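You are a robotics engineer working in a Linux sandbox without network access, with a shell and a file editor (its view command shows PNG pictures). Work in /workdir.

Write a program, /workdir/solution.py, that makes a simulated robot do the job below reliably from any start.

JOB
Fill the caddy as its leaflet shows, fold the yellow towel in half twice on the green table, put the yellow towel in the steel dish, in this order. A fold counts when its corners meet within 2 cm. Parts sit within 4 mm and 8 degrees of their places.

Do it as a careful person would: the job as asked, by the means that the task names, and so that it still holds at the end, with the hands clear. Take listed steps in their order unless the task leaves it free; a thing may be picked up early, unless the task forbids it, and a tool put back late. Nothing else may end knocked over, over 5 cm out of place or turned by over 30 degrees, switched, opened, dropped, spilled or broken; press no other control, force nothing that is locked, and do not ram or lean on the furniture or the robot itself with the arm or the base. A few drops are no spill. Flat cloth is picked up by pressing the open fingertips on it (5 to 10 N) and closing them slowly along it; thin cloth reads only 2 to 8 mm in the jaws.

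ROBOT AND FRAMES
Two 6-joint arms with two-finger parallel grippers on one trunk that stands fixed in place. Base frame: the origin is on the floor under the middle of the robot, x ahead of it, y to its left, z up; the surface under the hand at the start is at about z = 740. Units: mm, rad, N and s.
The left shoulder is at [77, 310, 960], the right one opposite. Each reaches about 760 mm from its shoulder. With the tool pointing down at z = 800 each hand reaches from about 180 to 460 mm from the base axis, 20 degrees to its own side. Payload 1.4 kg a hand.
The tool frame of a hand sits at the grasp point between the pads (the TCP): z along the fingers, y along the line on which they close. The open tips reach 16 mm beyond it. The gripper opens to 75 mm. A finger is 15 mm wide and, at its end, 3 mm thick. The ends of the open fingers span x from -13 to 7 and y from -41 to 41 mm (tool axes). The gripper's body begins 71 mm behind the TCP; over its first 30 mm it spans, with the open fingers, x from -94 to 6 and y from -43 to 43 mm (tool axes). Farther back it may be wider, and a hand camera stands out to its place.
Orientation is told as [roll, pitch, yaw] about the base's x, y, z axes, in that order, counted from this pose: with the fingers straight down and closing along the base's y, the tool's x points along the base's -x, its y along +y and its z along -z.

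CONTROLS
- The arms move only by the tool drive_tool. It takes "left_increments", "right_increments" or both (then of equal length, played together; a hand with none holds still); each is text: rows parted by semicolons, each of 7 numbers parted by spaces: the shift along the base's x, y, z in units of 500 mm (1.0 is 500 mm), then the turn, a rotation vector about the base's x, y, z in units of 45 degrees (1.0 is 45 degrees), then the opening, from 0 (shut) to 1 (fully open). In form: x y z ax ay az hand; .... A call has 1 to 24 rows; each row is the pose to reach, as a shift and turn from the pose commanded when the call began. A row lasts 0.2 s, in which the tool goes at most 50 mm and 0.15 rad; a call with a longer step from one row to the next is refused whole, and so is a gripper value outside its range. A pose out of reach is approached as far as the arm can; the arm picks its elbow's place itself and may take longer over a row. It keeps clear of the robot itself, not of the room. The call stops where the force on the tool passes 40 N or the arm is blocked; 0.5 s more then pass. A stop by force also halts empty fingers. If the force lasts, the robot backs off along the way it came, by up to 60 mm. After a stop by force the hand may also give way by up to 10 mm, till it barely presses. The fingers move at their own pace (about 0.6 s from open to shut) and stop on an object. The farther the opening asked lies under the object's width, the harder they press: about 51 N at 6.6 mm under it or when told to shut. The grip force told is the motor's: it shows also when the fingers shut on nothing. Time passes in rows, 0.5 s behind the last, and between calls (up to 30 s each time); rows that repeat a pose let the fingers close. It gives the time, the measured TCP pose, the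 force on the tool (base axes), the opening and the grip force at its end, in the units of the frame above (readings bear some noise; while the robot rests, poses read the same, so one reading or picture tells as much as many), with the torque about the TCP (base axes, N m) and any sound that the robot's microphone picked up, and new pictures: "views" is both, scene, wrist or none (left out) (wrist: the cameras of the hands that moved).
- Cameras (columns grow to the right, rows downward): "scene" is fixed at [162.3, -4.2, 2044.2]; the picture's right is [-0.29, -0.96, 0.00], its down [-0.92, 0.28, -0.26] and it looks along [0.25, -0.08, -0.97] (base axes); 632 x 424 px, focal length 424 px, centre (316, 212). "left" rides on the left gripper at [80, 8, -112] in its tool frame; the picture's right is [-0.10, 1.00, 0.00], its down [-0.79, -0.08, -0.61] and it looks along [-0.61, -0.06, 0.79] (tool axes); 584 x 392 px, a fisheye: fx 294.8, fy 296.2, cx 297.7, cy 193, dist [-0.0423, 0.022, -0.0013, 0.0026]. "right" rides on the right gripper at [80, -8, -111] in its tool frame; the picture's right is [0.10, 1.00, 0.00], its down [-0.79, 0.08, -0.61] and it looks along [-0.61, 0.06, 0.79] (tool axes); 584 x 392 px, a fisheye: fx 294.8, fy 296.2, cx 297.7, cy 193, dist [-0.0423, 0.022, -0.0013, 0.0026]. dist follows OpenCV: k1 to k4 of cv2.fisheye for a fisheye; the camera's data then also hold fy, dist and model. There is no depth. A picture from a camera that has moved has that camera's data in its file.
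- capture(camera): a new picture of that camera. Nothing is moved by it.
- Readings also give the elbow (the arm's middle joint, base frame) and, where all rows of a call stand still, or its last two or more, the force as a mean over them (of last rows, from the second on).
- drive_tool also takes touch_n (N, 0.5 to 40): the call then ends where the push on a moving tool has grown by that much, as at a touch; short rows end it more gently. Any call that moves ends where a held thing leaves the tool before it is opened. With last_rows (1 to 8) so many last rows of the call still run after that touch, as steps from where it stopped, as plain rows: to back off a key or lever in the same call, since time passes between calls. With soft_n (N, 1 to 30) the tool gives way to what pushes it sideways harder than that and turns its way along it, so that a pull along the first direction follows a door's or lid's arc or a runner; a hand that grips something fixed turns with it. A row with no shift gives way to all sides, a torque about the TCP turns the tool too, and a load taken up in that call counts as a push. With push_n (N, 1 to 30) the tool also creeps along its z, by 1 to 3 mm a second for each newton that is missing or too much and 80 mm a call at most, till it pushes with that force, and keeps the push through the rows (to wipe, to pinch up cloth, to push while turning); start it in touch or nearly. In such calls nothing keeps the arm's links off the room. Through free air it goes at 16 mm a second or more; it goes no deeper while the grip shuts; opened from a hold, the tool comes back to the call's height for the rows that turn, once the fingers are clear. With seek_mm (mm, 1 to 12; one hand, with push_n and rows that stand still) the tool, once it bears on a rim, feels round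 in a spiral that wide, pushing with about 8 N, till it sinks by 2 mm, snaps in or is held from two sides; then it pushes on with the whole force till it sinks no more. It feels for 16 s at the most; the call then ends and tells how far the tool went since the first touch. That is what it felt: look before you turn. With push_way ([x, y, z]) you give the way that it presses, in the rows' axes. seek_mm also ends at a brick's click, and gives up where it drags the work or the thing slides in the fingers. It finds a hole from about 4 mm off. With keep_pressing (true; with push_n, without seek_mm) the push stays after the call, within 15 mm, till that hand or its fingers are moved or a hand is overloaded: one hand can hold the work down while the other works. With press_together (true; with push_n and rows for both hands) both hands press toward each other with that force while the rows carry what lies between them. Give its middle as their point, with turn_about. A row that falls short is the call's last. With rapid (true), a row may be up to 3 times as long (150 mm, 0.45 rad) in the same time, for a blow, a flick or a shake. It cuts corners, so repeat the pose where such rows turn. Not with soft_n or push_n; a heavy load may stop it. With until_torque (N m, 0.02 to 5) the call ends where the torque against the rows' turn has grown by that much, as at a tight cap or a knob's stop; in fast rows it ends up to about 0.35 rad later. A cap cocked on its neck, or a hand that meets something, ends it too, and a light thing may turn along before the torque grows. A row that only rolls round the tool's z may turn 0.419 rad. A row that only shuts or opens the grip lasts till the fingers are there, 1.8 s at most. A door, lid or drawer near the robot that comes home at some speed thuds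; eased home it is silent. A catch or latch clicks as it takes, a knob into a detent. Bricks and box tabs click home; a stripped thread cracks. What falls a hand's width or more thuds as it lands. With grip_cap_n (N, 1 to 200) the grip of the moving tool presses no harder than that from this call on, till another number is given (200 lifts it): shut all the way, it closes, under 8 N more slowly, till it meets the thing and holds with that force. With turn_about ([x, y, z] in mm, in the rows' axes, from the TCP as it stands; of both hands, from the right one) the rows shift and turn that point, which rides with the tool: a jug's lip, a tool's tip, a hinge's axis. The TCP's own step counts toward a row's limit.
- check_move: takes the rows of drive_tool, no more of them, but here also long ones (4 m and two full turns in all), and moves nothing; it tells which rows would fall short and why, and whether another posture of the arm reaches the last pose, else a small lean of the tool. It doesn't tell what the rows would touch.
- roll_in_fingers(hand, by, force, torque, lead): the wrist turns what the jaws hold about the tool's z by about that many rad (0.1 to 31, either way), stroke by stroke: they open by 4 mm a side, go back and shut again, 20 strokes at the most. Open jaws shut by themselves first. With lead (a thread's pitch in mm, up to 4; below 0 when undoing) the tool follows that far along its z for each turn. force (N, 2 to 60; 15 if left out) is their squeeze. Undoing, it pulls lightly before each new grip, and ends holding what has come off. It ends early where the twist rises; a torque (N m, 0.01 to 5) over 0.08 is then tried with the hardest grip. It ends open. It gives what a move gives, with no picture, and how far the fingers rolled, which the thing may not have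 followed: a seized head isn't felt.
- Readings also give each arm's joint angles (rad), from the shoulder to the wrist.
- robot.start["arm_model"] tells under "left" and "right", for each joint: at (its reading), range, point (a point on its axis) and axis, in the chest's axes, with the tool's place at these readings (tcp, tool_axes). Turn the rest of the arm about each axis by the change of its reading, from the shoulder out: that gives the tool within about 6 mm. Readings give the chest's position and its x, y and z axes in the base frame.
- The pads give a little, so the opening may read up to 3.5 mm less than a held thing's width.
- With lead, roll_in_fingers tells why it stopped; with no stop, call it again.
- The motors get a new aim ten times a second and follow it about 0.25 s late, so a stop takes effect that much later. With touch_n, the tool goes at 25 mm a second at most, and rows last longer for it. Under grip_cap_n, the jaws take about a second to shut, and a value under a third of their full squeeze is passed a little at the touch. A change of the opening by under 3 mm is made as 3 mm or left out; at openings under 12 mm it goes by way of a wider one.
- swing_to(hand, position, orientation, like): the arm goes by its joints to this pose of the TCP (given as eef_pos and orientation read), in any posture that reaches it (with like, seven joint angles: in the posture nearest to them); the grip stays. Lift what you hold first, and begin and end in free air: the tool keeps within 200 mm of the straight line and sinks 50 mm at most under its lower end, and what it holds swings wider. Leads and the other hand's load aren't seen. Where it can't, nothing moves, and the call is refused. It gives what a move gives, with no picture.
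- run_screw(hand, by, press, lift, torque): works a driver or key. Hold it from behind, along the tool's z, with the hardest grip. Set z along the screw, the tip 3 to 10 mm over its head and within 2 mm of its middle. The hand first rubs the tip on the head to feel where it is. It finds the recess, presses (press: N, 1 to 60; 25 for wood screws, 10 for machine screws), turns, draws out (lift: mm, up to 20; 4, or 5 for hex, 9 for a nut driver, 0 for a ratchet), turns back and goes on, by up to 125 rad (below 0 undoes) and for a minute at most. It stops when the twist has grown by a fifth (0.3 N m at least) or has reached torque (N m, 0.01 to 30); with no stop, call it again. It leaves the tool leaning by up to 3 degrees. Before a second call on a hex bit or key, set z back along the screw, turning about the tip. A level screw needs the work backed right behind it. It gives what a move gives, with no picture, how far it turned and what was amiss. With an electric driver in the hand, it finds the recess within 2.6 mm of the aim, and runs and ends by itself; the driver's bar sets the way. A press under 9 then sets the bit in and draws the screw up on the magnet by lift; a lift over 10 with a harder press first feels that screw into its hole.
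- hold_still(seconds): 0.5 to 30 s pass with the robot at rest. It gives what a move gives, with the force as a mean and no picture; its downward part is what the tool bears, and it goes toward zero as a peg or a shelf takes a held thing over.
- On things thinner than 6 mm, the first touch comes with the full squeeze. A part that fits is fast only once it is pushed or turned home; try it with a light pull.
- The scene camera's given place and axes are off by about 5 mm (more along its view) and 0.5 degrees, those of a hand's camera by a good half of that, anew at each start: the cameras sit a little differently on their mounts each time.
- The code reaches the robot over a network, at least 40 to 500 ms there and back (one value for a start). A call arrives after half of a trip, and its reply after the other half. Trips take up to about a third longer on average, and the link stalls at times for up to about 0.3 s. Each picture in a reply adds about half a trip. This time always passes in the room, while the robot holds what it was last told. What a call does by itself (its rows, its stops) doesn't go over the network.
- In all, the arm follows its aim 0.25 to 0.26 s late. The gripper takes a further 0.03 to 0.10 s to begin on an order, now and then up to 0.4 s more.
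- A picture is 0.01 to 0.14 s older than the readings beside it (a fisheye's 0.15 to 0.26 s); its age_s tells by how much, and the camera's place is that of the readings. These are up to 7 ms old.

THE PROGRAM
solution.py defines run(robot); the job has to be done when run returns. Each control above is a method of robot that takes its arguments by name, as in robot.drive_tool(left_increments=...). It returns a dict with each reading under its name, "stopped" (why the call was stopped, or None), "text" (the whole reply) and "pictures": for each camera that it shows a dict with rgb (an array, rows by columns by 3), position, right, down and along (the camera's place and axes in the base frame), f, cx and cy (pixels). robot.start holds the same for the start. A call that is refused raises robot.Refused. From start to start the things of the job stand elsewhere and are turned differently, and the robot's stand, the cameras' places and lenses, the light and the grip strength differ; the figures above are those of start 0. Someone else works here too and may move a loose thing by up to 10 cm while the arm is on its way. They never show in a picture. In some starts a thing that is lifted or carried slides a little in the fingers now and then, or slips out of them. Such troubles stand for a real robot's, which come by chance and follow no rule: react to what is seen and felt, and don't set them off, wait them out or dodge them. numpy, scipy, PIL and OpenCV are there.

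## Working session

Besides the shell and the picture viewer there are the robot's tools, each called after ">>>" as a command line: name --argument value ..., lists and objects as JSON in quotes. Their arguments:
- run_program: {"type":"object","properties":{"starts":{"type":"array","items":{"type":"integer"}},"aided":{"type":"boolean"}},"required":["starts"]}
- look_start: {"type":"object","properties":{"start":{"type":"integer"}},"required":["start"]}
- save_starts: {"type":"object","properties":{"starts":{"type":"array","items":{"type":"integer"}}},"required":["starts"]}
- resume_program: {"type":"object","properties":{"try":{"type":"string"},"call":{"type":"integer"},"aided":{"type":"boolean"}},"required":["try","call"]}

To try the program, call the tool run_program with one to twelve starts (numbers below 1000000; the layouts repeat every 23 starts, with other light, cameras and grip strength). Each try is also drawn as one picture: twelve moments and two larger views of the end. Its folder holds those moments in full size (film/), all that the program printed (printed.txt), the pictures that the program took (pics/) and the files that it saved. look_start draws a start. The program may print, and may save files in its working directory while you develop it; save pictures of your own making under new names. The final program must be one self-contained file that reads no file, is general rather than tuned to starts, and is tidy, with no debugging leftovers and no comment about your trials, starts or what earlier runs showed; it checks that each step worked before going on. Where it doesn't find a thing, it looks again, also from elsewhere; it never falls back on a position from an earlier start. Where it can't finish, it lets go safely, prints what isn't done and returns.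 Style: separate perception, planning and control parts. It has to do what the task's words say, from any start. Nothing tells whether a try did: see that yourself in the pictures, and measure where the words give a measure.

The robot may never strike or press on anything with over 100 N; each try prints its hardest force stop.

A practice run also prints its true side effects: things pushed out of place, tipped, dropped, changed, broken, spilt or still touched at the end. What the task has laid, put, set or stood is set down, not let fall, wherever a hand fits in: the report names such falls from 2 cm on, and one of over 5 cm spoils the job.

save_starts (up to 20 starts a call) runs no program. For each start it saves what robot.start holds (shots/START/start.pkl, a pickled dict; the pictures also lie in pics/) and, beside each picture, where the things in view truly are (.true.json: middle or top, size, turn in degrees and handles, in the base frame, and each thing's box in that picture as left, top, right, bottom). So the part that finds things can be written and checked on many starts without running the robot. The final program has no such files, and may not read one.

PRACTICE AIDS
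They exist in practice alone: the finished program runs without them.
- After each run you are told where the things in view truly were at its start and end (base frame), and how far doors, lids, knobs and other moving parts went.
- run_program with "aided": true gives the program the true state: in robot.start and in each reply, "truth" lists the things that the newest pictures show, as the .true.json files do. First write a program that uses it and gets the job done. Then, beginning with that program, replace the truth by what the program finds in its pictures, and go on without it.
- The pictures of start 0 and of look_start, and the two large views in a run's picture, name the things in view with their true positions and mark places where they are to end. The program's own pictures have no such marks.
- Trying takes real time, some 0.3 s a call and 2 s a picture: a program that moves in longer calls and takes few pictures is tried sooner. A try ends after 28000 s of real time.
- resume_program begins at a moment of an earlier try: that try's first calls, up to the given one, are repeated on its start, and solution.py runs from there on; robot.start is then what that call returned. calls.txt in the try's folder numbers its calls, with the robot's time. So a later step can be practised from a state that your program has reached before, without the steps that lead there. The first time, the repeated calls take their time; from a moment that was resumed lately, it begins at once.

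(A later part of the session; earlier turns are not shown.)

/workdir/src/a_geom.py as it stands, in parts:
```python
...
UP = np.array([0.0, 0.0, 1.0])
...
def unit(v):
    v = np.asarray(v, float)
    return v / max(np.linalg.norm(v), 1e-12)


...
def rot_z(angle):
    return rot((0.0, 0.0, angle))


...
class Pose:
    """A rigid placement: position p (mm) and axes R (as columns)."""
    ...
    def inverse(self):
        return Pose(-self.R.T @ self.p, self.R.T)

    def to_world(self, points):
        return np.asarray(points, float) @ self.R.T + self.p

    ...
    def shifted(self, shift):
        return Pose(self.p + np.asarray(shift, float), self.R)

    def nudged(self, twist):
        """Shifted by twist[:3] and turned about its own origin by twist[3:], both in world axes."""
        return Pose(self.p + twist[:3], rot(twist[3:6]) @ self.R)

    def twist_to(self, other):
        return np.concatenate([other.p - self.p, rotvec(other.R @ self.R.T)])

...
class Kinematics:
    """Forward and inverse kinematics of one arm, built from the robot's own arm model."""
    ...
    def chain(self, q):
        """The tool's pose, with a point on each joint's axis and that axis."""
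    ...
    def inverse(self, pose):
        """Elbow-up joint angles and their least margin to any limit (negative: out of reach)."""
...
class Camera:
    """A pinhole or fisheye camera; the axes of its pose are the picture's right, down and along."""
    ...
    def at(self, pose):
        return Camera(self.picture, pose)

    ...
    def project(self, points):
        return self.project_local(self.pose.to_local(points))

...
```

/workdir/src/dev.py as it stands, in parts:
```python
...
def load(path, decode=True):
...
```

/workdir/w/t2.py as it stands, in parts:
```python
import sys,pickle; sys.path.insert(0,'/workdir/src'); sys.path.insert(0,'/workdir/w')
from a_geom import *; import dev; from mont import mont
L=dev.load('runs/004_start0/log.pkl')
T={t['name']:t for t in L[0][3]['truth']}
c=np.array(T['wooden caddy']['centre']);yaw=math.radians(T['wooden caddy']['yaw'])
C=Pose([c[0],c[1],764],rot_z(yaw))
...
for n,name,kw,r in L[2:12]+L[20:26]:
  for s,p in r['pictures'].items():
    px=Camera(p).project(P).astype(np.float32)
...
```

View /workdir/w/a.png

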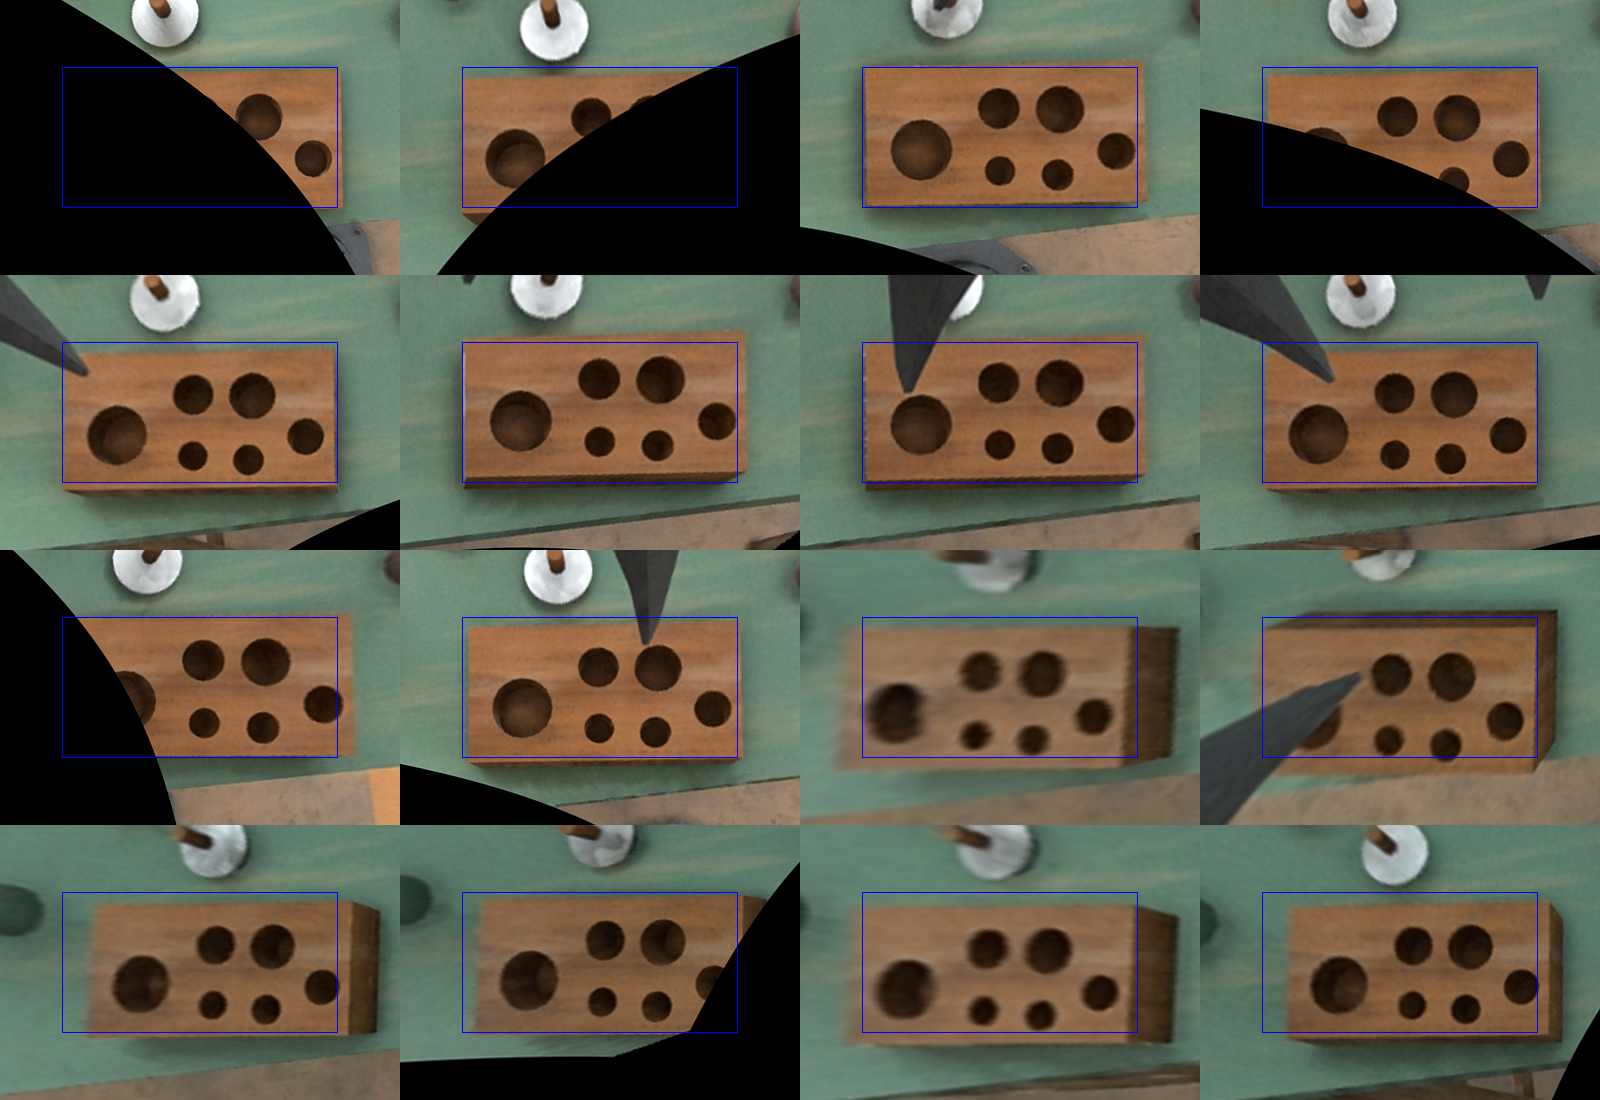

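```bash
cd /workdir; cat > w/fitlib.py <<'E'
import sys,pickle; sys.path.insert(0,'/workdir/src'); sys.path.insert(0,'/workdir/w')
from a_geom import *; import dev; from mont import mont
np.set_printoptions(precision=2,suppress=True,linewidth=170)
HOLES=np.array([[-65.6,-11.7,23.8],[-4.7,21,16],[43,20.3,18.7],[-3.9,-28,11.7],[40.6,-30.4,12.1],[86.6,-12.5,14.4]])
def samp(img,px):
    px=px.astype(np.float32); sh=px.shape[:-1]
    o=cv2.remap(img,px[...,0].reshape(-1,sh[-1]),px[...,1].reshape(-1,sh[-1]),cv2.INTER_LINEAR,borderValue=np.nan)
    return o.reshape(sh+o.shape[2:])
def handmask(rgb):
    f=cv2.GaussianBlur(rgb.astype(np.float32),(0,0),1); mx=f.max(2); mn=f.min(2)
    m=((mx<95)&(mx-mn<16)).astype(np.uint8); m=cv2.morphologyEx(m,cv2.MORPH_OPEN,np.ones((3,3)))
    n,l,st,_=cv2.connectedComponentsWithStats(m); m=np.isin(l,[i for i in range(1,n) if st[i,4]>800])
    return cv2.dilate(m.astype(np.uint8),np.ones((7,7)))>0
def edges(cam,img,X,N,reach,minstep):
    p=cam.project(X); T=np.cross(N,UP); t=cam.project(X+T*.5)-p; t/=np.linalg.norm(t,axis=1)[:,None]+1e-9
    n=np.stack([t[:,1],-t[:,0]],1); n*=np.sign(((cam.project(X+N*.5)-p)*n).sum(1))[:,None]
    s=np.arange(-reach-1.5,reach+1.51,.5)
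    pr=sum(samp(img,p[:,None]+n[:,None]*s[:,None]+t[:,None]*k) for k in(-1,0,1))/3
    g=pr[:,:-4]-pr[:,4:]; s=s[2:-2]; ok=np.isfinite(g).all(1); g=np.nan_to_num(g)
    k=np.clip(g.argmax(1),1,len(s)-2); i=np.arange(len(k)); a,b,c=g[i,k-1],g[i,k],g[i,k+1]
    ok&=(b>minstep)&(b>=a)&(b>=c)
    d=s[k]+.5*.5*(a-c)/np.minimum(a-2*b+c,-1e-6)
    return p+n*d[:,None],n,ok
def caddy_curves(holes):
    X=[];N=[];I=[]
    for j,(x,y,r) in enumerate(holes):
        a=np.linspace(0,2*np.pi,32,endpoint=False); d=np.stack([np.cos(a),np.sin(a),0*a],1)
        X.append(np.array([x,y,0])+d*r);N.append(-d);I+= [j]*32
    for sg in(1,-1):
        u=np.arange(-104,105,5.2);X.append(np.stack([u,0*u+56*sg,0*u],1));N.append(np.tile([0,sg,0],(len(u),1)));I+=[-1]*len(u)
        u=np.arange(-50,51,5.);X.append(np.stack([0*u+110*sg,u,0*u],1));N.append(np.tile([sg,0,0],(len(u),1)));I+=[-1]*len(u)
    return np.vstack(X),np.vstack(N).astype(float),np.array(I)
def table_curves(c):
    X=[];N=[]
    for sg in(1,-1):
        u=np.arange(-580,581,10.);X.append(np.stack([0*u+350*sg,u,0*u],1));N.append(np.tile([sg,0,0],(len(u),1)))
        u=np.arange(-340,341,10.);X.append(np.stack([u,0*u+590*sg,0*u],1));N.append(np.tile([0,sg,0],(len(u),1)))
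    return np.vstack(X)+c,np.vstack(N).astype(float)
def solve(cam,obs,prior,sig):
    X,P,Nn=[np.vstack(a) for a in zip(*obs)]
    def f(x):
        c=cam.at(cam.pose.nudged(x)); return np.r_[((c.project(X)-P)*Nn).sum(1)/sig, prior.twist_to(c.pose)/[30,30,30,.1,.1,.1]]
    r=optimize.least_squares(f,np.zeros(6),loss='cauchy',x_scale=[1,1,1,.003,.003,.003],max_nfev=15)
    cov=np.linalg.inv(r.jac.T@r.jac)
    return cam.at(cam.pose.nudged(r.x)),r.fun[:-6]*sig,np.sqrt(np.diag(cov))
def truepose(p,C,tab,holes=HOLES):
    cam=Camera(p); prior=cam.pose; rgb=p['rgb'].astype(np.float32); rgb[handmask(p['rgb'])]=np.nan
    R=rgb[...,0].copy(); GR=rgb[...,1]-rgb[...,0]; G=rgb[...,1].copy()
    u,v=np.meshgrid(np.arange(-170,170,2.),np.arange(-116,116,2.))
    w=(rgb[...,0]-rgb[...,1]); o=samp(w,cam.project(C.to_world(np.stack([u,v,0*u],-1))));o2=samp(R,cam.project(C.to_world(np.stack([u,v,0*u],-1))))
    sc=np.where(np.isfinite(o),np.where((o>20)&(o2>100),1,-1),0).astype(np.float32)
    u,v=np.meshgrid(np.arange(-120,120,2.),np.arange(-66,66,2.)); t=np.where((abs(u)<110)&(abs(v)<56),.3,-.5)
    for x,y,r in holes: t[np.hypot(u-x,v-y)<r+5]=1; t[np.hypot(u-x,v-y)<r]=-1
    m=cv2.matchTemplate(sc,t.astype(np.float32),cv2.TM_CCORR); j,i=np.unravel_index(m.argmax(),m.shape)
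    cam=cam.at(cam.pose.shifted(-C.R@np.array([i*2-50,j*2-50,0])))
    Xc,Nc,I=caddy_curves(holes); Xc=C.to_world(Xc);Nc=Nc@C.R.T; Xt,Nt=table_curves(tab)
    for it,(rc,rt,sig) in enumerate([(7,0,2),(4,0,1),(3,12,1),(2.5,6,.7),(2,3,.4),(2,2,.3)]):
        P,n,ok=edges(cam,R,Xc,Nc,rc,15); obs=[(Xc[ok],P[ok],n[ok])]; keep=(P,n,ok)
        nt=0
        if rt:
            side=((cam.pose.p-Xt)*Nt).sum(1)>0; near=np.linalg.norm(Xt-cam.pose.p,axis=1)<750
            wide=np.linalg.norm(cam.project(Xt-[0,0,25])-cam.project(Xt),axis=1)
            for sel,img in((side&near,G),(~side&near,GR)):
                if sel.sum():
                    P,n,ok=edges(cam,img,Xt[sel],Nt[sel],rt,15)
                    inside=samp(GR,(P-n*3)[None])[0]>12
                    ok&=inside
                    if img is G: ok&=np.abs(((cam.project(Xt[sel]-[0,0,25])-cam.project(Xt[sel]))*n).sum(1))>3
                    obs.append((Xt[sel][ok],P[ok],n[ok])); nt+=ok.sum()
        if len(obs[0][0])<60: return None
        cam,res,sd=solve(cam,obs,prior,sig)
    return cam,res,sd,obs,keep,nt
def startdata(run):
    L=dev.load(f'/workdir/runs/{run}/log.pkl'); T={}
    for l in L:
        for t in l[3].get('truth',[]): T.setdefault(t['name'],t)
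    c=T['wooden caddy']['centre']; C=Pose([c[0],c[1],764],rot_z(math.radians(T['wooden caddy']['yaw'])))
    return L,T,C,np.array(T['green table']['top'])
E
cat > w/t3.py <<'E'
from fitlib import *
holes=HOLES.copy(); D={r:startdata(r) for r in ['004_start0','004_start3','004_start7']}; Cs={r:D[r][2] for r in D}
for rnd in range(3):
    recs=[]
    for run,(L,T,_,tab) in D.items():
        for n,name,kw,r in L[1:]:
            for s,p in r['pictures'].items():
                o=truepose(p,Cs[run],tab,holes)
                if o and np.median(abs(o[1]))<.4: recs.append((run,n,s,r,o))
    # joint refinement of holes and caddy poses, cameras marginalised by a linear solve
    runs=list(D); nx=18+9
    def res(x,rec,dc):
        run,n,s,r,(cam,_,_,obs,(P,nn,ok),nt)=rec; k=runs.index(run)
        C=Cs[run].nudged(np.r_[x[18+3*k:20+3*k],0,0,0,x[20+3*k]]); X=C.to_world(caddy_curves(holes+x[:18].reshape(6,3))[0])[ok]
        c=cam.at(cam.pose.nudged(dc)); return np.concatenate([((c.project(a)-b)*m).sum(1) for a,b,m in [(X,P[ok],nn[ok])]+obs[1:]])
    H=np.zeros((nx,nx));g=np.zeros(nx); e=np.r_[[.01]*18,[.01,.01,1e-4]*3]; ec=np.array([.01]*3+[1e-4]*3)
    for rec in recs:
        r0=res(np.zeros(nx),rec,np.zeros(6)); w=1/np.sqrt(1+(r0/.4)**2)/.3
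        A=np.stack([(res(np.eye(nx)[i]*e[i],rec,np.zeros(6))-r0)/e[i] for i in range(nx)],1)*w[:,None]
        B=np.stack([(res(np.zeros(nx),rec,np.eye(6)[i]*ec[i])-r0)/ec[i] for i in range(6)],1)*w[:,None]
        A=A-B@np.linalg.lstsq(B,A,rcond=None)[0]; H+=A.T@A; g+=A.T@(r0*w)
    x=-np.linalg.solve(H+np.diag(np.r_[[.01]*18,[10,10,1e4]*3]),g); holes+=x[:18].reshape(6,3)
    for k,run in enumerate(runs): Cs[run]=Cs[run].nudged(np.r_[x[18+3*k:20+3*k],0,0,0,x[20+3*k]])
    print(len(recs),holes.ravel(),[ (D[r][2].twist_to(Cs[r])*[1,1,1,57,57,57])[[0,1,5]] for r in runs])
out=[]
for run,n,s,r,(cam,rs,sd,obs,k,nt) in recs:
    c0=Camera(r['pictures'][s]).pose
    if run.endswith('0'): print(run,n,s,len(rs),nt,'%.2f'%np.median(abs(rs)),c0.twist_to(cam.pose)*[1,1,1,57.3,57.3,57.3],sd*[1,1,1,57.3,57.3,57.3])
    out.append((run,n,s,c0.p,c0.R,cam.pose.p,cam.pose.R,sd,nt))
pickle.dump(out,open('w/true_cams.pkl','wb'))
E
time python3 w/t3.py
```

```text
81 [-65.79 -11.71  24.03  -4.26  20.66  16.15  43.64  19.21  18.72  -4.06 -28.96  11.72  40.81 -32.41  12.2   86.85 -14.26  14.53] [array([ 4.34, -3.73,  0.07]), array([-0.61, -3.92, -0.28]), array([ 3.59, -3.07,  0.32])]
84 [-65.97 -11.76  24.15  -4.11  20.39  16.24  43.88  18.57  18.75  -4.16 -29.5   11.75  40.83 -33.34  12.26  86.94 -15.25  14.58] [array([ 7.54, -6.44,  0.03]), array([-1.54, -7.19, -0.26]), array([ 7.16, -5.53,  0.33])]
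84 [-66.06 -11.84  24.2   -4.07  20.24  16.27  43.96  18.3   18.77  -4.19 -29.76  11.76  40.85 -33.72  12.28  86.97 -15.67  14.59] [array([ 9.08, -7.68, -0.04]), array([-2.45, -8.91, -0.21]), array([ 8.68, -7.32,  0.27])]
004_start0 2 left 165 63 0.13 [ 0.39 -6.61 -3.35  0.77 -2.53 -0.43] [0.81 0.81 0.28 0.21 0.2  0.03]
004_start0 3 left 161 61 0.20 [-0.99 -8.06 -6.45  0.62 -2.43 -1.37] [0.72 0.48 0.34 0.06 0.1  0.09]
004_start0 4 left 374 58 0.13 [ 0.34 -7.11 -2.47  0.71 -1.28 -0.73] [0.68 0.26 0.24 0.04 0.13 0.04]
004_start0 5 left 293 101 0.13 [ 2.48 -8.46 -1.57  0.78 -1.48 -0.56] [0.5  0.45 0.29 0.09 0.1  0.02]
004_start0 6 left 371 62 0.16 [-0.   -9.69 -3.28  0.34 -2.03 -0.77] [0.45 0.24 0.35 0.04 0.09 0.05]
004_start0 7 left 376 63 0.13 [ 0.45 -7.46 -4.24  0.91 -1.02 -0.55] [0.28 0.3  0.25 0.04 0.07 0.03]
004_start0 8 left 314 53 0.11 [ 1.67 -6.7  -4.07  0.86 -1.18 -0.86] [0.53 0.34 0.34 0.05 0.1  0.03]
004_start0 9 left 299 20 0.11 [ 1.21 -9.28 -2.23  0.52 -1.76 -0.63] [0.63 0.27 0.35 0.05 0.12 0.04]
004_start0 10 left 324 61 0.12 [ 2.02 -5.91 -0.22  1.33 -1.53  0.04] [0.3  0.16 0.33 0.06 0.09 0.02]
004_start0 11 left 307 0 0.18 [ 1.61 -7.34 -1.44  1.01 -1.98 -0.53] [0.57 0.47 0.31 0.09 0.13 0.05]
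004_start0 13 left 142 37 0.09 [ 1.23 -8.93 -3.03  0.88 -0.71 -0.68] [0.39 0.31 0.17 0.05 0.11 0.05]
004_start0 14 left 125 24 0.17 [ 3.49 -6.97 -2.22  0.77 -2.13 -0.03] [0.66 1.5  0.76 0.34 0.19 0.09]
004_start0 16 left 384 70 0.17 [ 2.12 -8.1  -1.86  0.98 -0.62 -0.4 ] [0.3  0.15 0.23 0.03 0.08 0.03]
004_start0 17 left 269 80 0.14 [ 2.64 -7.99 -1.38  1.18 -0.7  -0.32] [0.26 0.29 0.13 0.05 0.07 0.04]
004_start0 19 right 278 63 0.15 [ 3.45 -5.72  1.49  0.35 -1.63 -0.43] [0.5  0.31 0.4  0.03 0.05 0.07]
004_start0 20 right 398 92 0.21 [ 6.23 -9.67  1.62 -0.53 -1.53 -0.16] [0.62 0.84 0.57 0.04 0.06 0.05]
004_start0 21 right 261 20 0.15 [ 4.84 -7.22  5.2  -0.29 -2.32 -0.38] [0.76 0.38 0.78 0.07 0.13 0.09]
004_start0 22 right 396 89 0.22 [ 2.64 -6.82  4.13  0.43 -1.65 -0.49] [0.43 0.34 0.5  0.04 0.04 0.06]
004_start0 23 right 323 64 0.16 [ 2.75 -7.44  2.    0.41 -1.66 -0.49] [0.31 0.23 0.29 0.03 0.04 0.05]
004_start0 24 right 367 54 0.25 [ 2.19 -8.13 -4.3  -0.24 -2.16 -0.38] [0.33 0.74 0.32 0.05 0.07 0.03]
004_start0 25 right 327 53 0.15 [-1.95 -2.9   3.68  0.46 -1.79 -0.59] [0.69 0.36 0.56 0.08 0.1  0.06]
004_start0 26 right 362 62 0.21 [ 4.6  -7.01 -3.15  0.04 -2.2  -0.25] [0.99 0.73 0.97 0.07 0.11 0.06]
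004_start0 27 right 150 5 0.12 [ 0.47 -3.98 -0.7   1.09 -1.68 -0.16] [0.24 0.26 0.45 0.08 0.06 0.07]
004_start0 28 right 393 91 0.18 [ 2.93 -8.07  2.46  0.19 -1.71 -0.53] [0.44 0.3  0.33 0.03 0.04 0.06]
004_start0 29 right 269 40 0.18 [ 4.18 -1.27  3.17 -0.08 -2.05 -0.34] [0.47 0.25 0.35 0.07 0.1  0.05]
004_start0 30 right 435 127 0.18 [ 2.29 -3.79 -4.23 -0.19 -2.41 -0.44] [0.21 0.56 0.23 0.04 0.03 0.02]
004_start0 31 right 311 60 0.14 [-0.03 -2.06  0.97  0.55 -1.54 -0.47] [0.43 0.29 0.31 0.07 0.08 0.05]
004_start0 32 right 322 31 0.24 [ 9.53 -9.4   9.44 -0.33 -2.5   0.32] [0.95 0.68 1.27 0.1  0.15 0.07]
004_start0 33 right 175 0 0.12 [ 0.97 -8.43  7.2   0.08 -2.37 -0.39] [1.62 0.67 1.99 0.16 0.27 0.09]
004_start0 34 right 347 57 0.14 [ 4.1  -6.36  0.34  0.07 -1.62 -0.22] [0.49 0.29 0.23 0.03 0.04 0.06]
real	0m20.350s
user	0m21.473s
sys	0m0.380s
```

```bash
cd /workdir; sed -i 's/0\*u+350\*sg/0*u+360*sg/; s/0\*u+590\*sg/0*u+600*sg/' w/fitlib.py; sed -i 's/^HOLES=.*/HOLES=np.array([[-66,-12,24.2],[-4,20,16.25],[44,18,18.75],[-4,-30,11.75],[41,-34,12.25],[87,-16,14.6]])/' w/fitlib.py; sed -i 's/if run.endswith(.0.): print/if 0: print/' w/t3.py; python3 w/t3.py
cat > w/t4.py <<'E'
from fitlib import *
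data=pickle.load(open('w/true_cams.pkl','rb'))
CAM={}
for run in ['004_start0','004_start3','004_start7']:
    L,T,C,tab=startdata(run)
    for s in SIDES:
        K=Kinematics(L[0][3]['arm_model'][s],np.array(L[0][3]['chest position']))
        rows=[]
        for (rr,n,ss,p0,R0,p1,R1,sd,nt) in data:
            if rr!=run or ss!=s: continue
            r=L[n][3]; q=np.array(r[s+'_joint angles'])[list(K.MOVING)]; qp=np.array(L[n-1][3][s+'_joint angles'])[list(K.MOVING)]
            tool,pts,ax=K.chain(q); c0=Pose(p0,R0); c1=Pose(p1,R1)
            J=np.vstack([np.cross(ax,p0-pts).T,ax.T]); tw=c0.twist_to(c1)
            dq=np.linalg.solve(J,tw); t1=c1@(c0.inverse()@tool)
            rows.append((q,qp,J,tw,sd,tool,pts,ax))
            if run.endswith('0') or s=='left': print(run,s,n,'q',q,'dq',np.degrees(dq),'dir',np.sign(q-qp).astype(int),'tcp',t1.p-tool.p)
E
python3 w/t4.py
```

```text
84 [-66.05 -11.95  24.24  -4.02  20.1   16.29  44.02  18.08  18.78  -4.05 -29.97  11.77  40.98 -33.98  12.27  87.03 -15.96  14.59] [array([-0.15,  0.26, -0.05]), array([-0.31, -0.2 , -0.09]), array([-0.74, -0.24,  0.22])]
84 [-66.06 -11.93  24.25  -4.02  20.12  16.3   44.02  18.11  18.78  -4.05 -29.96  11.77  40.98 -33.97  12.28  87.04 -15.95  14.59] [array([-0.18,  0.33, -0.07]), array([-0.64, -0.26, -0.11]), array([-0.83, -0.32,  0.25])]
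84 [-66.06 -11.93  24.26  -4.03  20.13  16.3   44.02  18.11  18.79  -4.06 -29.95  11.77  40.98 -33.97  12.28  87.04 -15.95  14.59] [array([-0.19,  0.35, -0.07]), array([-0.95, -0.27, -0.11]), array([-0.85, -0.37,  0.25])]
004_start0 left 2 q [ 0.76  0.61  1.43  1.01  1.52 -0.11] dq [ 1.13 -0.95  1.54 -0.98  2.17  0.38] dir [ 1  1 -1 -1 -1  1] tcp [-3.11  0.5  -0.24]
004_start0 left 3 q [ 0.63 -0.37  2.23  1.03  2.11  1.27] dq [ 3.67 -0.5   0.61  0.43  2.62  2.79] dir [-1 -1  1  1  1  1] tcp [-4.16 -6.08  0.62]
004_start0 left 4 q [ 0.13  0.29  1.61  1.25  1.67 -0.03] dq [ 1.17 -1.95  1.93 -0.89  1.48  0.23] dir [-1  1 -1  1 -1 -1] tcp [-4.68 -1.5   2.4 ]
004_start0 left 5 q [0.74 0.55 1.26 1.29 1.65 0.27] dq [ 1.51 -1.25  1.86 -1.2   1.99  0.67] dir [ 1  1 -1  1 -1  1] tcp [-4.8  -1.84  0.01]
004_start0 left 6 q [0.78 0.26 1.66 1.24 1.77 1.25] dq [ 2.15 -0.69  0.97 -0.95  2.01  1.42] dir [ 1 -1  1 -1  1  1] tcp [-4.24 -4.81 -0.94]
004_start0 left 7 q [-0.06 -0.21  2.17  0.97  1.61  0.11] dq [ 1.14 -2.56  1.83 -0.29  1.45  0.3 ] dir [-1 -1  1 -1 -1 -1] tcp [-6.63 -0.85  0.93]
004_start0 left 8 q [-0.04 -0.07  2.02  1.26  1.55  0.14] dq [ 1.01 -2.34  1.67 -0.64  1.31  0.16] dir [ 1  1 -1  1 -1  1] tcp [-5.1   0.03  0.7 ]
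004_start0 left 9 q [0.62 0.29 1.63 1.25 1.56 0.91] dq [ 1.96 -1.3   1.4  -1.25  1.98  1.21] dir [ 1  1 -1 -1  1  1] tcp [-4.5  -3.73 -0.55]
004_start0 left 10 q [ 0.29  0.02  2.18  0.56  1.26 -0.67] dq [ 0.81 -1.41  1.42 -0.6   1.94 -0.15] dir [-1 -1  1 -1 -1 -1] tcp [-3.48  2.42 -0.08]
004_start0 left 11 q [0.64 0.31 1.78 1.05 1.42 0.12] dq [ 1.41 -1.51  1.74 -1.29  2.16  0.69] dir [ 1  1 -1  1  1  1] tcp [-3.58  0.53 -0.65]
004_start0 left 13 q [-0.07  0.39  1.62  0.99  1.49  0.09] dq [ 0.97 -2.07  2.55 -1.29  1.4   0.1 ] dir [-1  1 -1  1  1  1] tcp [-5.92 -2.51  1.01]
004_start0 left 14 q [ 0.99  0.17  1.95  0.71  1.56 -0.11] dq [ 1.48 -0.67  1.09 -0.7   2.5   0.38] dir [ 1 -1  1 -1  1 -1] tcp [-2.76  1.06 -0.87]
004_start0 left 16 q [-0.1   0.15  2.1   0.67  1.55 -0.51] dq [ 0.54 -1.94  1.95 -0.74  1.36 -0.25] dir [-1 -1  1 -1 -1 -1] tcp [-5.65  0.74  1.98]
004_start0 left 17 q [ 0.22  0.46  1.51  1.01  1.52 -0.13] dq [ 0.83 -1.89  2.39 -1.22  1.62 -0.02] dir [ 1  1 -1  1 -1  1] tcp [-5.18  0.29  1.58]
004_start0 right 19 q [0.42 0.33 1.56 0.82 1.5  0.13] dq [ 0.58 -3.22  3.01 -1.94  1.17  0.82] dir [ 1  1 -1 -1 -1  1] tcp [-5.34 -0.77  7.78]
004_start0 right 20 q [-0.23  0.13  1.77  1.03  1.09 -1.02] dq [-1.46 -2.27  1.09 -0.3   0.06 -1.24] dir [-1 -1  1  1 -1 -1] tcp [-3.77 -8.49  7.21]
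004_start0 right 21 q [ 0.49  0.9   0.8   1.26  1.12 -1.08] dq [ 0.18 -2.74  4.16 -3.23  1.28  0.51] dir [ 1  1 -1  1  1 -1] tcp [ 1.07 -1.7   3.6 ]
004_start0 right 22 q [ 0.47  0.04  2.05  0.55  1.56 -0.06] dq [ 0.85 -3.46  2.26 -1.01  1.36  0.96] dir [-1 -1  1 -1  1  1] tcp [-5.95 -0.84  8.73]
004_start0 right 23 q [0.53 0.38 1.78 0.39 1.5  0.05] dq [ 0.55 -3.15  3.42 -2.3   1.42  0.66] dir [ 1  1 -1 -1 -1  1] tcp [-5.55 -2.41  7.42]
004_start0 right 24 q [-0.39 -0.06  1.94  1.12  1.37 -0.65] dq [-2.1  -2.28  0.69 -0.15 -0.36 -1.49] dir [-1 -1  1  1 -1 -1] tcp [-5.05 -7.97  6.41]
004_start0 right 25 q [1.02 0.08 1.82 0.79 1.6  0.14] dq [ 2.24 -1.74  1.14 -0.97  2.48  2.03] dir [ 1  1 -1 -1  1  1] tcp [-7.78  3.4   5.21]
004_start0 right 26 q [ 0.01  0.33  1.55  1.31  1.47 -0.51] dq [-0.53 -2.76  1.93 -1.58  0.43 -0.08] dir [-1  1 -1  1 -1 -1] tcp [-1.73 -4.14  5.79]
004_start0 right 27 q [0.87 0.56 1.49 0.67 2.02 0.55] dq [ 1.58 -2.42  3.26 -2.22  1.94  1.64] dir [ 1  1 -1 -1  1  1] tcp [-8.72  2.82  5.27]
004_start0 right 28 q [ 0.37  0.32  1.83  0.47  1.28 -0.19] dq [ 0.15 -3.2   3.02 -1.9   1.04  0.34] dir [-1 -1  1 -1 -1 -1] tcp [-4.5  -3.45  7.78]
004_start0 right 29 q [ 1.08  0.89  0.8   1.41  1.35 -0.99] dq [ 0.97 -0.8   1.37 -2.22  1.85  1.5 ] dir [ 1  1 -1  1  1 -1] tcp [-0.62  4.95  0.14]
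004_start0 right 30 q [-0.24  0.35  1.8   1.07  1.64 -0.69] dq [-1.   -2.61  2.03 -1.89 -0.05 -0.53] dir [-1 -1  1 -1  1  1] tcp [-2.07 -4.98  4.29]
004_start0 right 31 q [0.94 0.9  0.73 1.35 1.71 0.16] dq [ 1.17 -2.8   4.35 -3.    1.23  1.67] dir [ 1  1 -1  1  1  1] tcp [-6.    4.14  3.51]
004_start0 right 32 q [ 0.43 -0.25  2.13  1.2   1.04 -1.37] dq [ 0.46 -2.62  0.1  -0.04  1.49  0.6 ] dir [-1 -1  1 -1 -1 -1] tcp [ 0.2  -2.75  7.18]
004_start0 right 33 q [ 0.5  -0.14  2.05  0.95  1.49 -0.28] dq [ 0.89 -3.09  1.43 -0.81  1.19  1.11] dir [ 1  1 -1 -1  1  1] tcp [-3.44 -0.26  6.45]
004_start0 right 34 q [ 0.29  0.69  1.2   0.92  1.34 -0.21] dq [ 0.14 -3.35  4.3  -2.99  0.87  0.31] dir [-1  1 -1 -1 -1  1] tcp [-3.29 -2.08  6.67]
004_start3 left 2 q [0.94 0.26 1.94 0.98 1.64 0.01] dq [ 1.87 -0.55  1.27 -2.88  3.3   4.3 ] dir [ 1  1  1 -1  1  1] tcp [ 1.18 -5.84 -3.49]
004_start3 left 5 q [ 0.12  0.36  1.47  1.36  1.58 -0.15] dq [ 0.92 -1.75  2.42 -2.99  2.63  3.35] dir [-1  1 -1  1  1 -1] tcp [ 1.6  -0.02 -1.67]
004_start3 left 9 q [0.68 0.16 2.01 0.97 1.55 1.13] dq [ 1.83 -1.33  1.77 -2.64  3.47  4.  ] dir [-1 -1  1 -1 -1  1] tcp [ 2.51 -2.56 -3.87]
004_start3 left 10 q [ 0.39  0.79  1.03  1.41  1.69 -0.55] dq [ 1.32 -1.59  2.9  -3.68  2.66  3.6 ] dir [-1  1 -1  1  1 -1] tcp [ 2.06 -5.11 -0.85]
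004_start3 left 11 q [ 0.26 -0.05  2.27  0.74  1.6   0.05] dq [ 1.31 -1.67  1.64 -2.41  2.94  3.48] dir [-1 -1  1 -1 -1  1] tcp [ 2.68 -0.29  0.15]
004_start3 left 13 q [ 0.42  0.36  1.82  0.82  1.19 -1.34] dq [ 1.51 -1.41  1.95 -3.27  3.08  4.22] dir [ 1  1 -1 -1 -1 -1] tcp [ 0.45 -1.35  0.  ]
004_start3 left 14 q [ 0.17 -0.24  2.27  0.64  1.51 -0.14] dq [ 1.27 -1.92  1.35 -2.18  2.86  3.25] dir [-1 -1  1 -1  1  1] tcp [ 2.42 -0.65  3.71]
004_start3 left 17 q [ 0.3  -0.2   2.19  0.87  1.44  0.02] dq [ 1.6  -1.92  1.6  -2.38  3.27  3.85] dir [-1 -1  1  1 -1 -1] tcp [ 2.17 -0.88  0.19]
004_start7 left 2 q [0.53 0.7  1.05 1.34 1.47 0.18] dq [-0.65 -1.75  2.67 -2.1  -0.68  0.7 ] dir [ 1  1 -1  0 -1  1] tcp [0.57 2.25 0.88]
004_start7 left 3 q [ 0.41  0.23  1.91  0.8   1.33 -1.23] dq [-0.51 -1.11  0.88 -1.38 -1.09  0.72] dir [-1 -1  1 -1 -1 -1] tcp [ 1.37 -0.82  3.09]
004_start7 left 4 q [0.45 0.43 1.4  1.37 1.46 0.3 ] dq [-0.51 -1.97  2.43 -2.13 -0.81  0.73] dir [ 1  1 -1  1  1  1] tcp [-0.85  0.48  0.66]
004_start7 left 5 q [ 0.85  0.01  2.08  0.59  1.63 -0.19] dq [-0.01 -1.51  1.61 -1.31 -0.23  0.88] dir [ 1 -1  1 -1  1 -1] tcp [-2.45  0.88  0.93]
004_start7 left 6 q [1.05 0.59 1.2  1.11 1.55 0.46] dq [ 0.1  -1.73  3.68 -2.75  0.07  1.16] dir [ 1  1 -1  1 -1  1] tcp [-2.54  1.71 -3.77]
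004_start7 left 7 q [ 1.05  0.5   1.46  1.2   1.73 -0.74] dq [ 0.06 -0.25  1.04 -1.56 -0.37  1.63] dir [ 1 -1  1  1  1 -1] tcp [-1.55 -1.85 -3.79]
004_start7 left 8 q [ 0.91  0.14  1.83  1.09  1.57 -0.19] dq [ 0.3  -1.24  1.67 -1.7  -0.25  1.44] dir [-1 -1  1 -1 -1  1] tcp [-3.03 -1.37 -1.66]
004_start7 left 9 q [0.68 0.   2.2  0.49 1.77 0.53] dq [ 0.   -2.    1.84 -0.97 -0.75  0.6 ] dir [-1 -1  1 -1  1  1] tcp [-4.76  0.53  1.98]
004_start7 left 10 q [ 0.79  0.55  1.45  1.11  1.43 -1.05] dq [-0.38 -0.79  1.39 -2.   -0.55  1.21] dir [ 1  1 -1  1 -1 -1] tcp [ 1.42 -0.65 -1.13]
004_start7 left 11 q [ 0.9   0.57  1.3   1.1   1.45 -0.27] dq [-0.28 -1.22  2.41 -2.26 -0.33  1.07] dir [ 1  1 -1 -1  1  1] tcp [-0.18  0.77 -2.11]
004_start7 left 12 q [ 0.79  0.61  1.41  1.13  1.67 -0.16] dq [-0.22 -1.17  1.94 -1.93 -0.54  1.08] dir [-1  1  1  1  1  1] tcp [-1.01 -0.21 -1.44]
004_start7 left 14 q [ 1.    0.26  1.61  1.18  1.59 -0.01] dq [ 0.15 -1.04  1.82 -1.75 -0.24  1.58] dir [ 1 -1  1 -1 -1 -1] tcp [-2.67 -0.84 -2.57]
004_start7 left 15 q [0.68 0.35 1.73 1.   1.56 0.84] dq [-0.06 -2.09  2.73 -1.98 -0.5   1.11] dir [-1  1  1 -1 -1  1] tcp [-3.74  0.93  0.64]
004_start7 left 16 q [ 0.18  0.37  1.58  0.96  1.2  -1.24] dq [-0.75 -0.9   0.49 -1.14 -1.35  0.48] dir [-1  1 -1 -1 -1 -1] tcp [2.89 0.73 4.95]
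004_start7 left 17 q [0.91 0.97 0.81 1.29 1.46 0.14] dq [-0.38 -1.68  4.   -2.91 -0.11  1.  ] dir [ 1  1 -1  1  1  1] tcp [ 0.76  2.25 -3.97]
```

```bash
cd /workdir; cat > w/t5.py <<'E'
from fitlib import *
data=pickle.load(open('w/true_cams.pkl','rb'))
sets={}
for run in ['004_start0','004_start3','004_start7']:
    L,T,C,tab=startdata(run)
    for s in SIDES:
        K=Kinematics(L[0][3]['arm_model'][s],np.array(L[0][3]['chest position'])); rows=[]
        for (rr,n,ss,p0,R0,p1,R1,sd,nt) in data:
            if rr!=run or ss!=s: continue
            r=L[n][3]; q=np.array(r[s+'_joint angles'])[list(K.MOVING)]; qp=np.array(L[n-1][3][s+'_joint angles'])[list(K.MOVING)]
            tool,pts,ax=K.chain(q); c0=Pose(p0,R0); c1=Pose(p1,R1)
            J=np.vstack([np.cross(ax,p0-pts).T,ax.T]); tw=c0.twist_to(c1)
            # gravity torques from rough link masses
            coms=[(1,(pts[1]+pts[2])/2,1.0),(2,(pts[2]+pts[3])/2,0.9),(3,pts[3],.4),(4,(pts[3]+pts[5])/2,.4),(5,tool.to_world([-35,0,-100]),.7)]
            tau=np.array([sum(np.cross(c-pts[j],[0,0,-9.8e-3*m])@ax[j] for k,c,m in coms if k>=j) for j in range(6)])
            B={}
            B['off']=J
            B['sag']=J[:,1:5]*tau[1:5]/3
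            B['sag1']=(J[:,1:5]@tau[1:5]/3)[:,None]
            B['play']=J*np.sign(q-qp)
            B['scale']=J*(q-np.array([0.4,.3,1.7,1,1.57,0]))
            R=tool.R
            B['toolrot']=np.vstack([np.cross(R.T,p0-tool.p).T,R])
            B['toolpos']=np.vstack([R,np.zeros((3,3))])
            B['basepos']=np.vstack([np.eye(3),np.zeros((3,3))])
            B['baserot']=np.vstack([np.cross(np.eye(3),p0-K.base).T,np.eye(3)])[:,:2]
            B['tcprotw']=np.vstack([np.cross(np.eye(3),p0-tool.p).T,np.eye(3)])
            B['len']=np.vstack([np.stack([unit(pts[2]-pts[1]),unit(pts[3]-pts[2])],1),np.zeros((3,2))])
            rows.append((B,tw,sd,tool,p0))
        sets[run,s]=rows
def test(terms,show=False):
    E=[]
    for key,rows in sets.items():
        A=[np.hstack([B[t] for t in terms]) for B,*_ in rows]
        pri=np.concatenate([[1/(8 if t in('toolpos','basepos','len') else .06)]*rows[0][0][t].shape[1] for t in terms])
        W=[1/np.hypot(r[2],[.5,.5,.5,.002,.002,.002]) for r in rows]
        def fit(idx):
            M=np.vstack([A[i]*W[i][:,None] for i in idx]+[np.diag(pri)]); b=np.concatenate([rows[i][1]*W[i] for i in idx]+[0*pri])
            return np.linalg.lstsq(M,b,rcond=None)[0]
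        for i in range(len(rows)):
            e=rows[i][1]-A[i]@fit([j for j in range(len(rows)) if j!=i]); e[:3]+=np.cross(e[3:],rows[i][3].p-rows[i][4]); E.append(e)
        if show:
            x=fit(range(len(rows))); k=0; o=[]
            for t in terms:
                n=rows[0][0][t].shape[1]; o+=[t,x[k:k+n]*(1 if t in('toolpos','basepos','len') else 57.3)]; k+=n
            print(key[0][-1],key[1][0],*o)
    E=np.array(E); print(terms,'LOO rms',np.sqrt((E**2).mean(0))*[1,1,1,57.3,57.3,57.3])
test(['off']);test(['toolrot','toolpos']);test(['off','toolrot']);test(['off','toolrot','toolpos']);test(['off','toolrot','toolpos','sag']);test(['off','toolrot','toolpos','sag1']);test(['off','toolrot','toolpos','sag','play'])
for t in ['scale','basepos','baserot','tcprotw','len']: test(['off','toolrot','toolpos','sag',t])
test(['off','toolrot','toolpos','sag','play'],True)
E
python3 w/t5.py
```

```text
['off'] LOO rms [2.36 2.75 3.28 0.42 0.33 0.18]
['toolrot', 'toolpos'] LOO rms [1.71 2.55 2.26 0.9  0.89 0.25]
['off', 'toolrot'] LOO rms [2.22 2.8  2.85 0.43 0.35 0.19]
['off', 'toolrot', 'toolpos'] LOO rms [1.7  2.02 2.33 0.42 0.31 0.19]
['off', 'toolrot', 'toolpos', 'sag'] LOO rms [1.64 2.04 1.76 0.41 0.31 0.2 ]
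['off', 'toolrot', 'toolpos', 'sag1'] LOO rms [1.62 2.06 1.78 0.43 0.29 0.18]
['off', 'toolrot', 'toolpos', 'sag', 'play'] LOO rms [1.59 2.02 1.84 0.42 0.31 0.24]
['off', 'toolrot', 'toolpos', 'sag', 'scale'] LOO rms [1.45 1.6  1.87 0.42 0.31 0.3 ]
['off', 'toolrot', 'toolpos', 'sag', 'basepos'] LOO rms [1.14 1.23 1.62 0.4  0.26 0.19]
['off', 'toolrot', 'toolpos', 'sag', 'baserot'] LOO rms [1.55 1.9  1.01 0.18 0.2  0.14]
['off', 'toolrot', 'toolpos', 'sag', 'tcprotw'] LOO rms [1.68 1.99 1.77 0.16 0.21 0.14]
['off', 'toolrot', 'toolpos', 'sag', 'len'] LOO rms [1.53 2.06 1.75 0.42 0.3  0.2 ]
0 l off [ 1.15 -1.05  0.91 -0.79  1.89  0.18] toolrot [ 0.12 -0.09 -0.11] toolpos [ 6.02 -0.5  -1.42] sag [ 0.3  -0.34  3.22  2.59] play [-0.06  0.01  0.07  0.07  0.1  -0.  ]
0 r off [ 0.67 -1.66  7.66 -1.99  0.96  0.4 ] toolrot [ 0.23 -0.84  0.44] toolpos [ 2.04 -0.23 -6.59] sag [ 0.25 -3.86  4.93 10.92] play [0.21 0.24 0.07 0.08 0.19 0.11]
3 l off [ 1.41 -2.05  3.93 -1.97  2.73  1.88] toolrot [-0.37 -0.2  -1.79] toolpos [ 0.39 -0.64  2.69] sag [ 0.32 -1.83  4.45  5.  ] play [ 0.01  0.1   0.01  0.1  -0.12 -0.06]
3 r off [ 0.77 -0.5   1.48 -0.87  1.44 -0.45] toolrot [ 0.11 -0.45 -0.79] toolpos [-2.86  2.34  0.94] sag [ 0.17 -0.85  2.47  4.15] play [ 0.03  0.17  0.14  0.02 -0.1   0.03]
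7 l off [ 0.04 -2.77  3.63 -2.19 -0.82  0.44] toolrot [-0.4  -0.07 -0.82] toolpos [ 1.44  2.72 -2.74] sag [ 0.76 -1.12  2.61 -1.25] play [-0.07 -0.3  -0.02  0.05 -0.05 -0.07]
7 r off [ 0.31 -0.98  0.13 -0.14  1.29  1.5 ] toolrot [ 0.29 -0.33  1.23] toolpos [ 2.97  1.89 -3.38] sag [0.34 0.01 2.25 6.46] play [-0.08  0.04 -0.02 -0.04  0.03 -0.02]
['off', 'toolrot', 'toolpos', 'sag', 'play'] LOO rms [1.59 2.02 1.84 0.42 0.31 0.24]
```

```bash
cd /workdir; sed -i '/^test(/d;/^for t in \[.scale/d' w/t5.py; cat >> w/t5.py <<'E'
if __name__=='__main__':
  base=['off','toolrot','toolpos','sag','baserot','basepos']
  test(base)
  for t in base: test([b for b in base if b!=t])
  for t in ['scale','tcprotw','len','play']: test(base+[t])
  test(['off','toolrot','toolpos','sag1','baserot','basepos'],True)
  test(['toolrot','toolpos','basepos','tcprotw','baserot'])
  test(base,True)
E
python3 w/t5.py
```

```text
['off', 'toolrot', 'toolpos', 'sag', 'baserot', 'basepos'] LOO rms [0.79 0.99 0.71 0.11 0.16 0.14]
['toolrot', 'toolpos', 'sag', 'baserot', 'basepos'] LOO rms [1.61 1.49 1.91 0.36 0.5  0.22]
['off', 'toolpos', 'sag', 'baserot', 'basepos'] LOO rms [0.89 0.99 0.72 0.14 0.18 0.15]
['off', 'toolrot', 'sag', 'baserot', 'basepos'] LOO rms [1.33 1.53 0.84 0.16 0.18 0.15]
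['off', 'toolrot', 'toolpos', 'baserot', 'basepos'] LOO rms [0.78 1.01 0.74 0.14 0.18 0.14]
['off', 'toolrot', 'toolpos', 'sag', 'basepos'] LOO rms [1.14 1.23 1.62 0.4  0.26 0.19]
['off', 'toolrot', 'toolpos', 'sag', 'baserot'] LOO rms [1.55 1.9  1.01 0.18 0.2  0.14]
['off', 'toolrot', 'toolpos', 'sag', 'baserot', 'basepos', 'scale'] LOO rms [0.79 1.01 0.73 0.12 0.16 0.14]
['off', 'toolrot', 'toolpos', 'sag', 'baserot', 'basepos', 'tcprotw'] LOO rms [0.78 0.98 0.79 0.11 0.16 0.14]
['off', 'toolrot', 'toolpos', 'sag', 'baserot', 'basepos', 'len'] LOO rms [0.81 1.03 0.71 0.11 0.15 0.14]
['off', 'toolrot', 'toolpos', 'sag', 'baserot', 'basepos', 'play'] LOO rms [0.81 0.92 0.71 0.12 0.16 0.11]
0 l off [ 0.5   0.24  0.22 -0.92  1.69 -0.14] toolrot [0.34 0.17 0.16] toolpos [ 3.87 -0.11 -2.55] sag1 [0.1] baserot [ 0.03 -0.98] basepos [-3.23 -3.2  -1.74]
0 r off [-0.02  0.92 -0.04 -2.58  0.53  0.17] toolrot [-0.16  0.28  0.33] toolpos [ 2.02 -1.1  -6.22] sag1 [0.15] baserot [ 0.11 -1.47] basepos [-9.92 -0.07  0.81]
3 l off [ 0.7   0.46  0.59 -2.76  2.44  1.52] toolrot [-0.03 -0.21 -1.51] toolpos [-1.48 -0.1   0.07] sag1 [0.1] baserot [ 0.13 -1.03] basepos [-6.37 -1.09  1.17]
3 r off [ 0.43  0.56  0.48 -1.85  1.38 -0.58] toolrot [-0.25 -0.18 -0.87] toolpos [-3.    2.01  0.01] sag1 [0.03] baserot [-0.05 -0.5 ] basepos [-3.45  0.15  2.63]
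7 l off [-0.38  0.51  0.45 -1.8  -1.89  0.28] toolrot [-0.17 -0.02 -0.74] toolpos [ 0.47  3.22 -2.93] sag1 [0.16] baserot [ 0.22 -1.6 ] basepos [-3.13  2.48 -0.97]
7 r off [ 0.07  0.72  0.29 -0.86  0.53  1.43] toolrot [0.32 0.25 1.15] toolpos [ 2.69  1.97 -4.81] sag1 [0.1] baserot [-0.1  -1.44] basepos [-0.7  -1.2  -0.69]
['off', 'toolrot', 'toolpos', 'sag1', 'baserot', 'basepos'] LOO rms [0.78 1.   0.69 0.15 0.17 0.14]
['toolrot', 'toolpos', 'basepos', 'tcprotw', 'baserot'] LOO rms [1.35 2.37 1.71 0.45 0.45 0.25]
0 l off [ 0.51  0.15  0.22 -0.76  1.65 -0.15] toolrot [0.28 0.12 0.15] toolpos [ 4.17  0.02 -1.48] sag [0.13 0.02 2.18 2.46] baserot [ 0.   -1.01] basepos [-2.8  -3.25 -1.47]
0 r off [-0.    0.96  0.04 -2.49  0.58  0.17] toolrot [-0.19  0.1   0.32] toolpos [ 1.95 -1.1  -5.36] sag [0.15 0.04 1.37 3.99] baserot [ 0.13 -1.45] basepos [-9.83  0.07  1.53]
3 l off [ 0.76  0.29  0.93 -2.53  2.42  1.54] toolrot [-0.1  -0.2  -1.54] toolpos [-1.39  0.04  0.25] sag [ 0.13 -0.21  0.53  3.89] baserot [ 0.08 -1.01] basepos [-6.06 -1.05  0.27]
3 r off [ 0.44  0.4   0.66 -1.66  1.31 -0.6 ] toolrot [-0.16 -0.3  -0.86] toolpos [-3.    1.78  0.84] sag [ 0.06 -0.16  1.24  3.49] baserot [-0.09 -0.41] basepos [-3.28  0.37  2.99]
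7 l off [-0.38  0.38  1.85 -1.47 -1.93  0.29] toolrot [-0.17 -0.   -0.73] toolpos [ 0.64  3.16 -2.37] sag [ 0.22 -0.83  2.05  4.15] baserot [ 0.06 -1.81] basepos [-2.45  2.03 -2.53]
7 r off [ 0.07  0.65 -0.34 -0.85  0.61  1.43] toolrot [0.27 0.23 1.14] toolpos [ 2.82  2.03 -3.7 ] sag [0.11 0.48 1.19 4.12] baserot [-0.11 -1.39] basepos [-0.73 -1.09  0.36]
['off', 'toolrot', 'toolpos', 'sag', 'baserot', 'basepos'] LOO rms [0.79 0.99 0.71 0.11 0.16 0.14]
```

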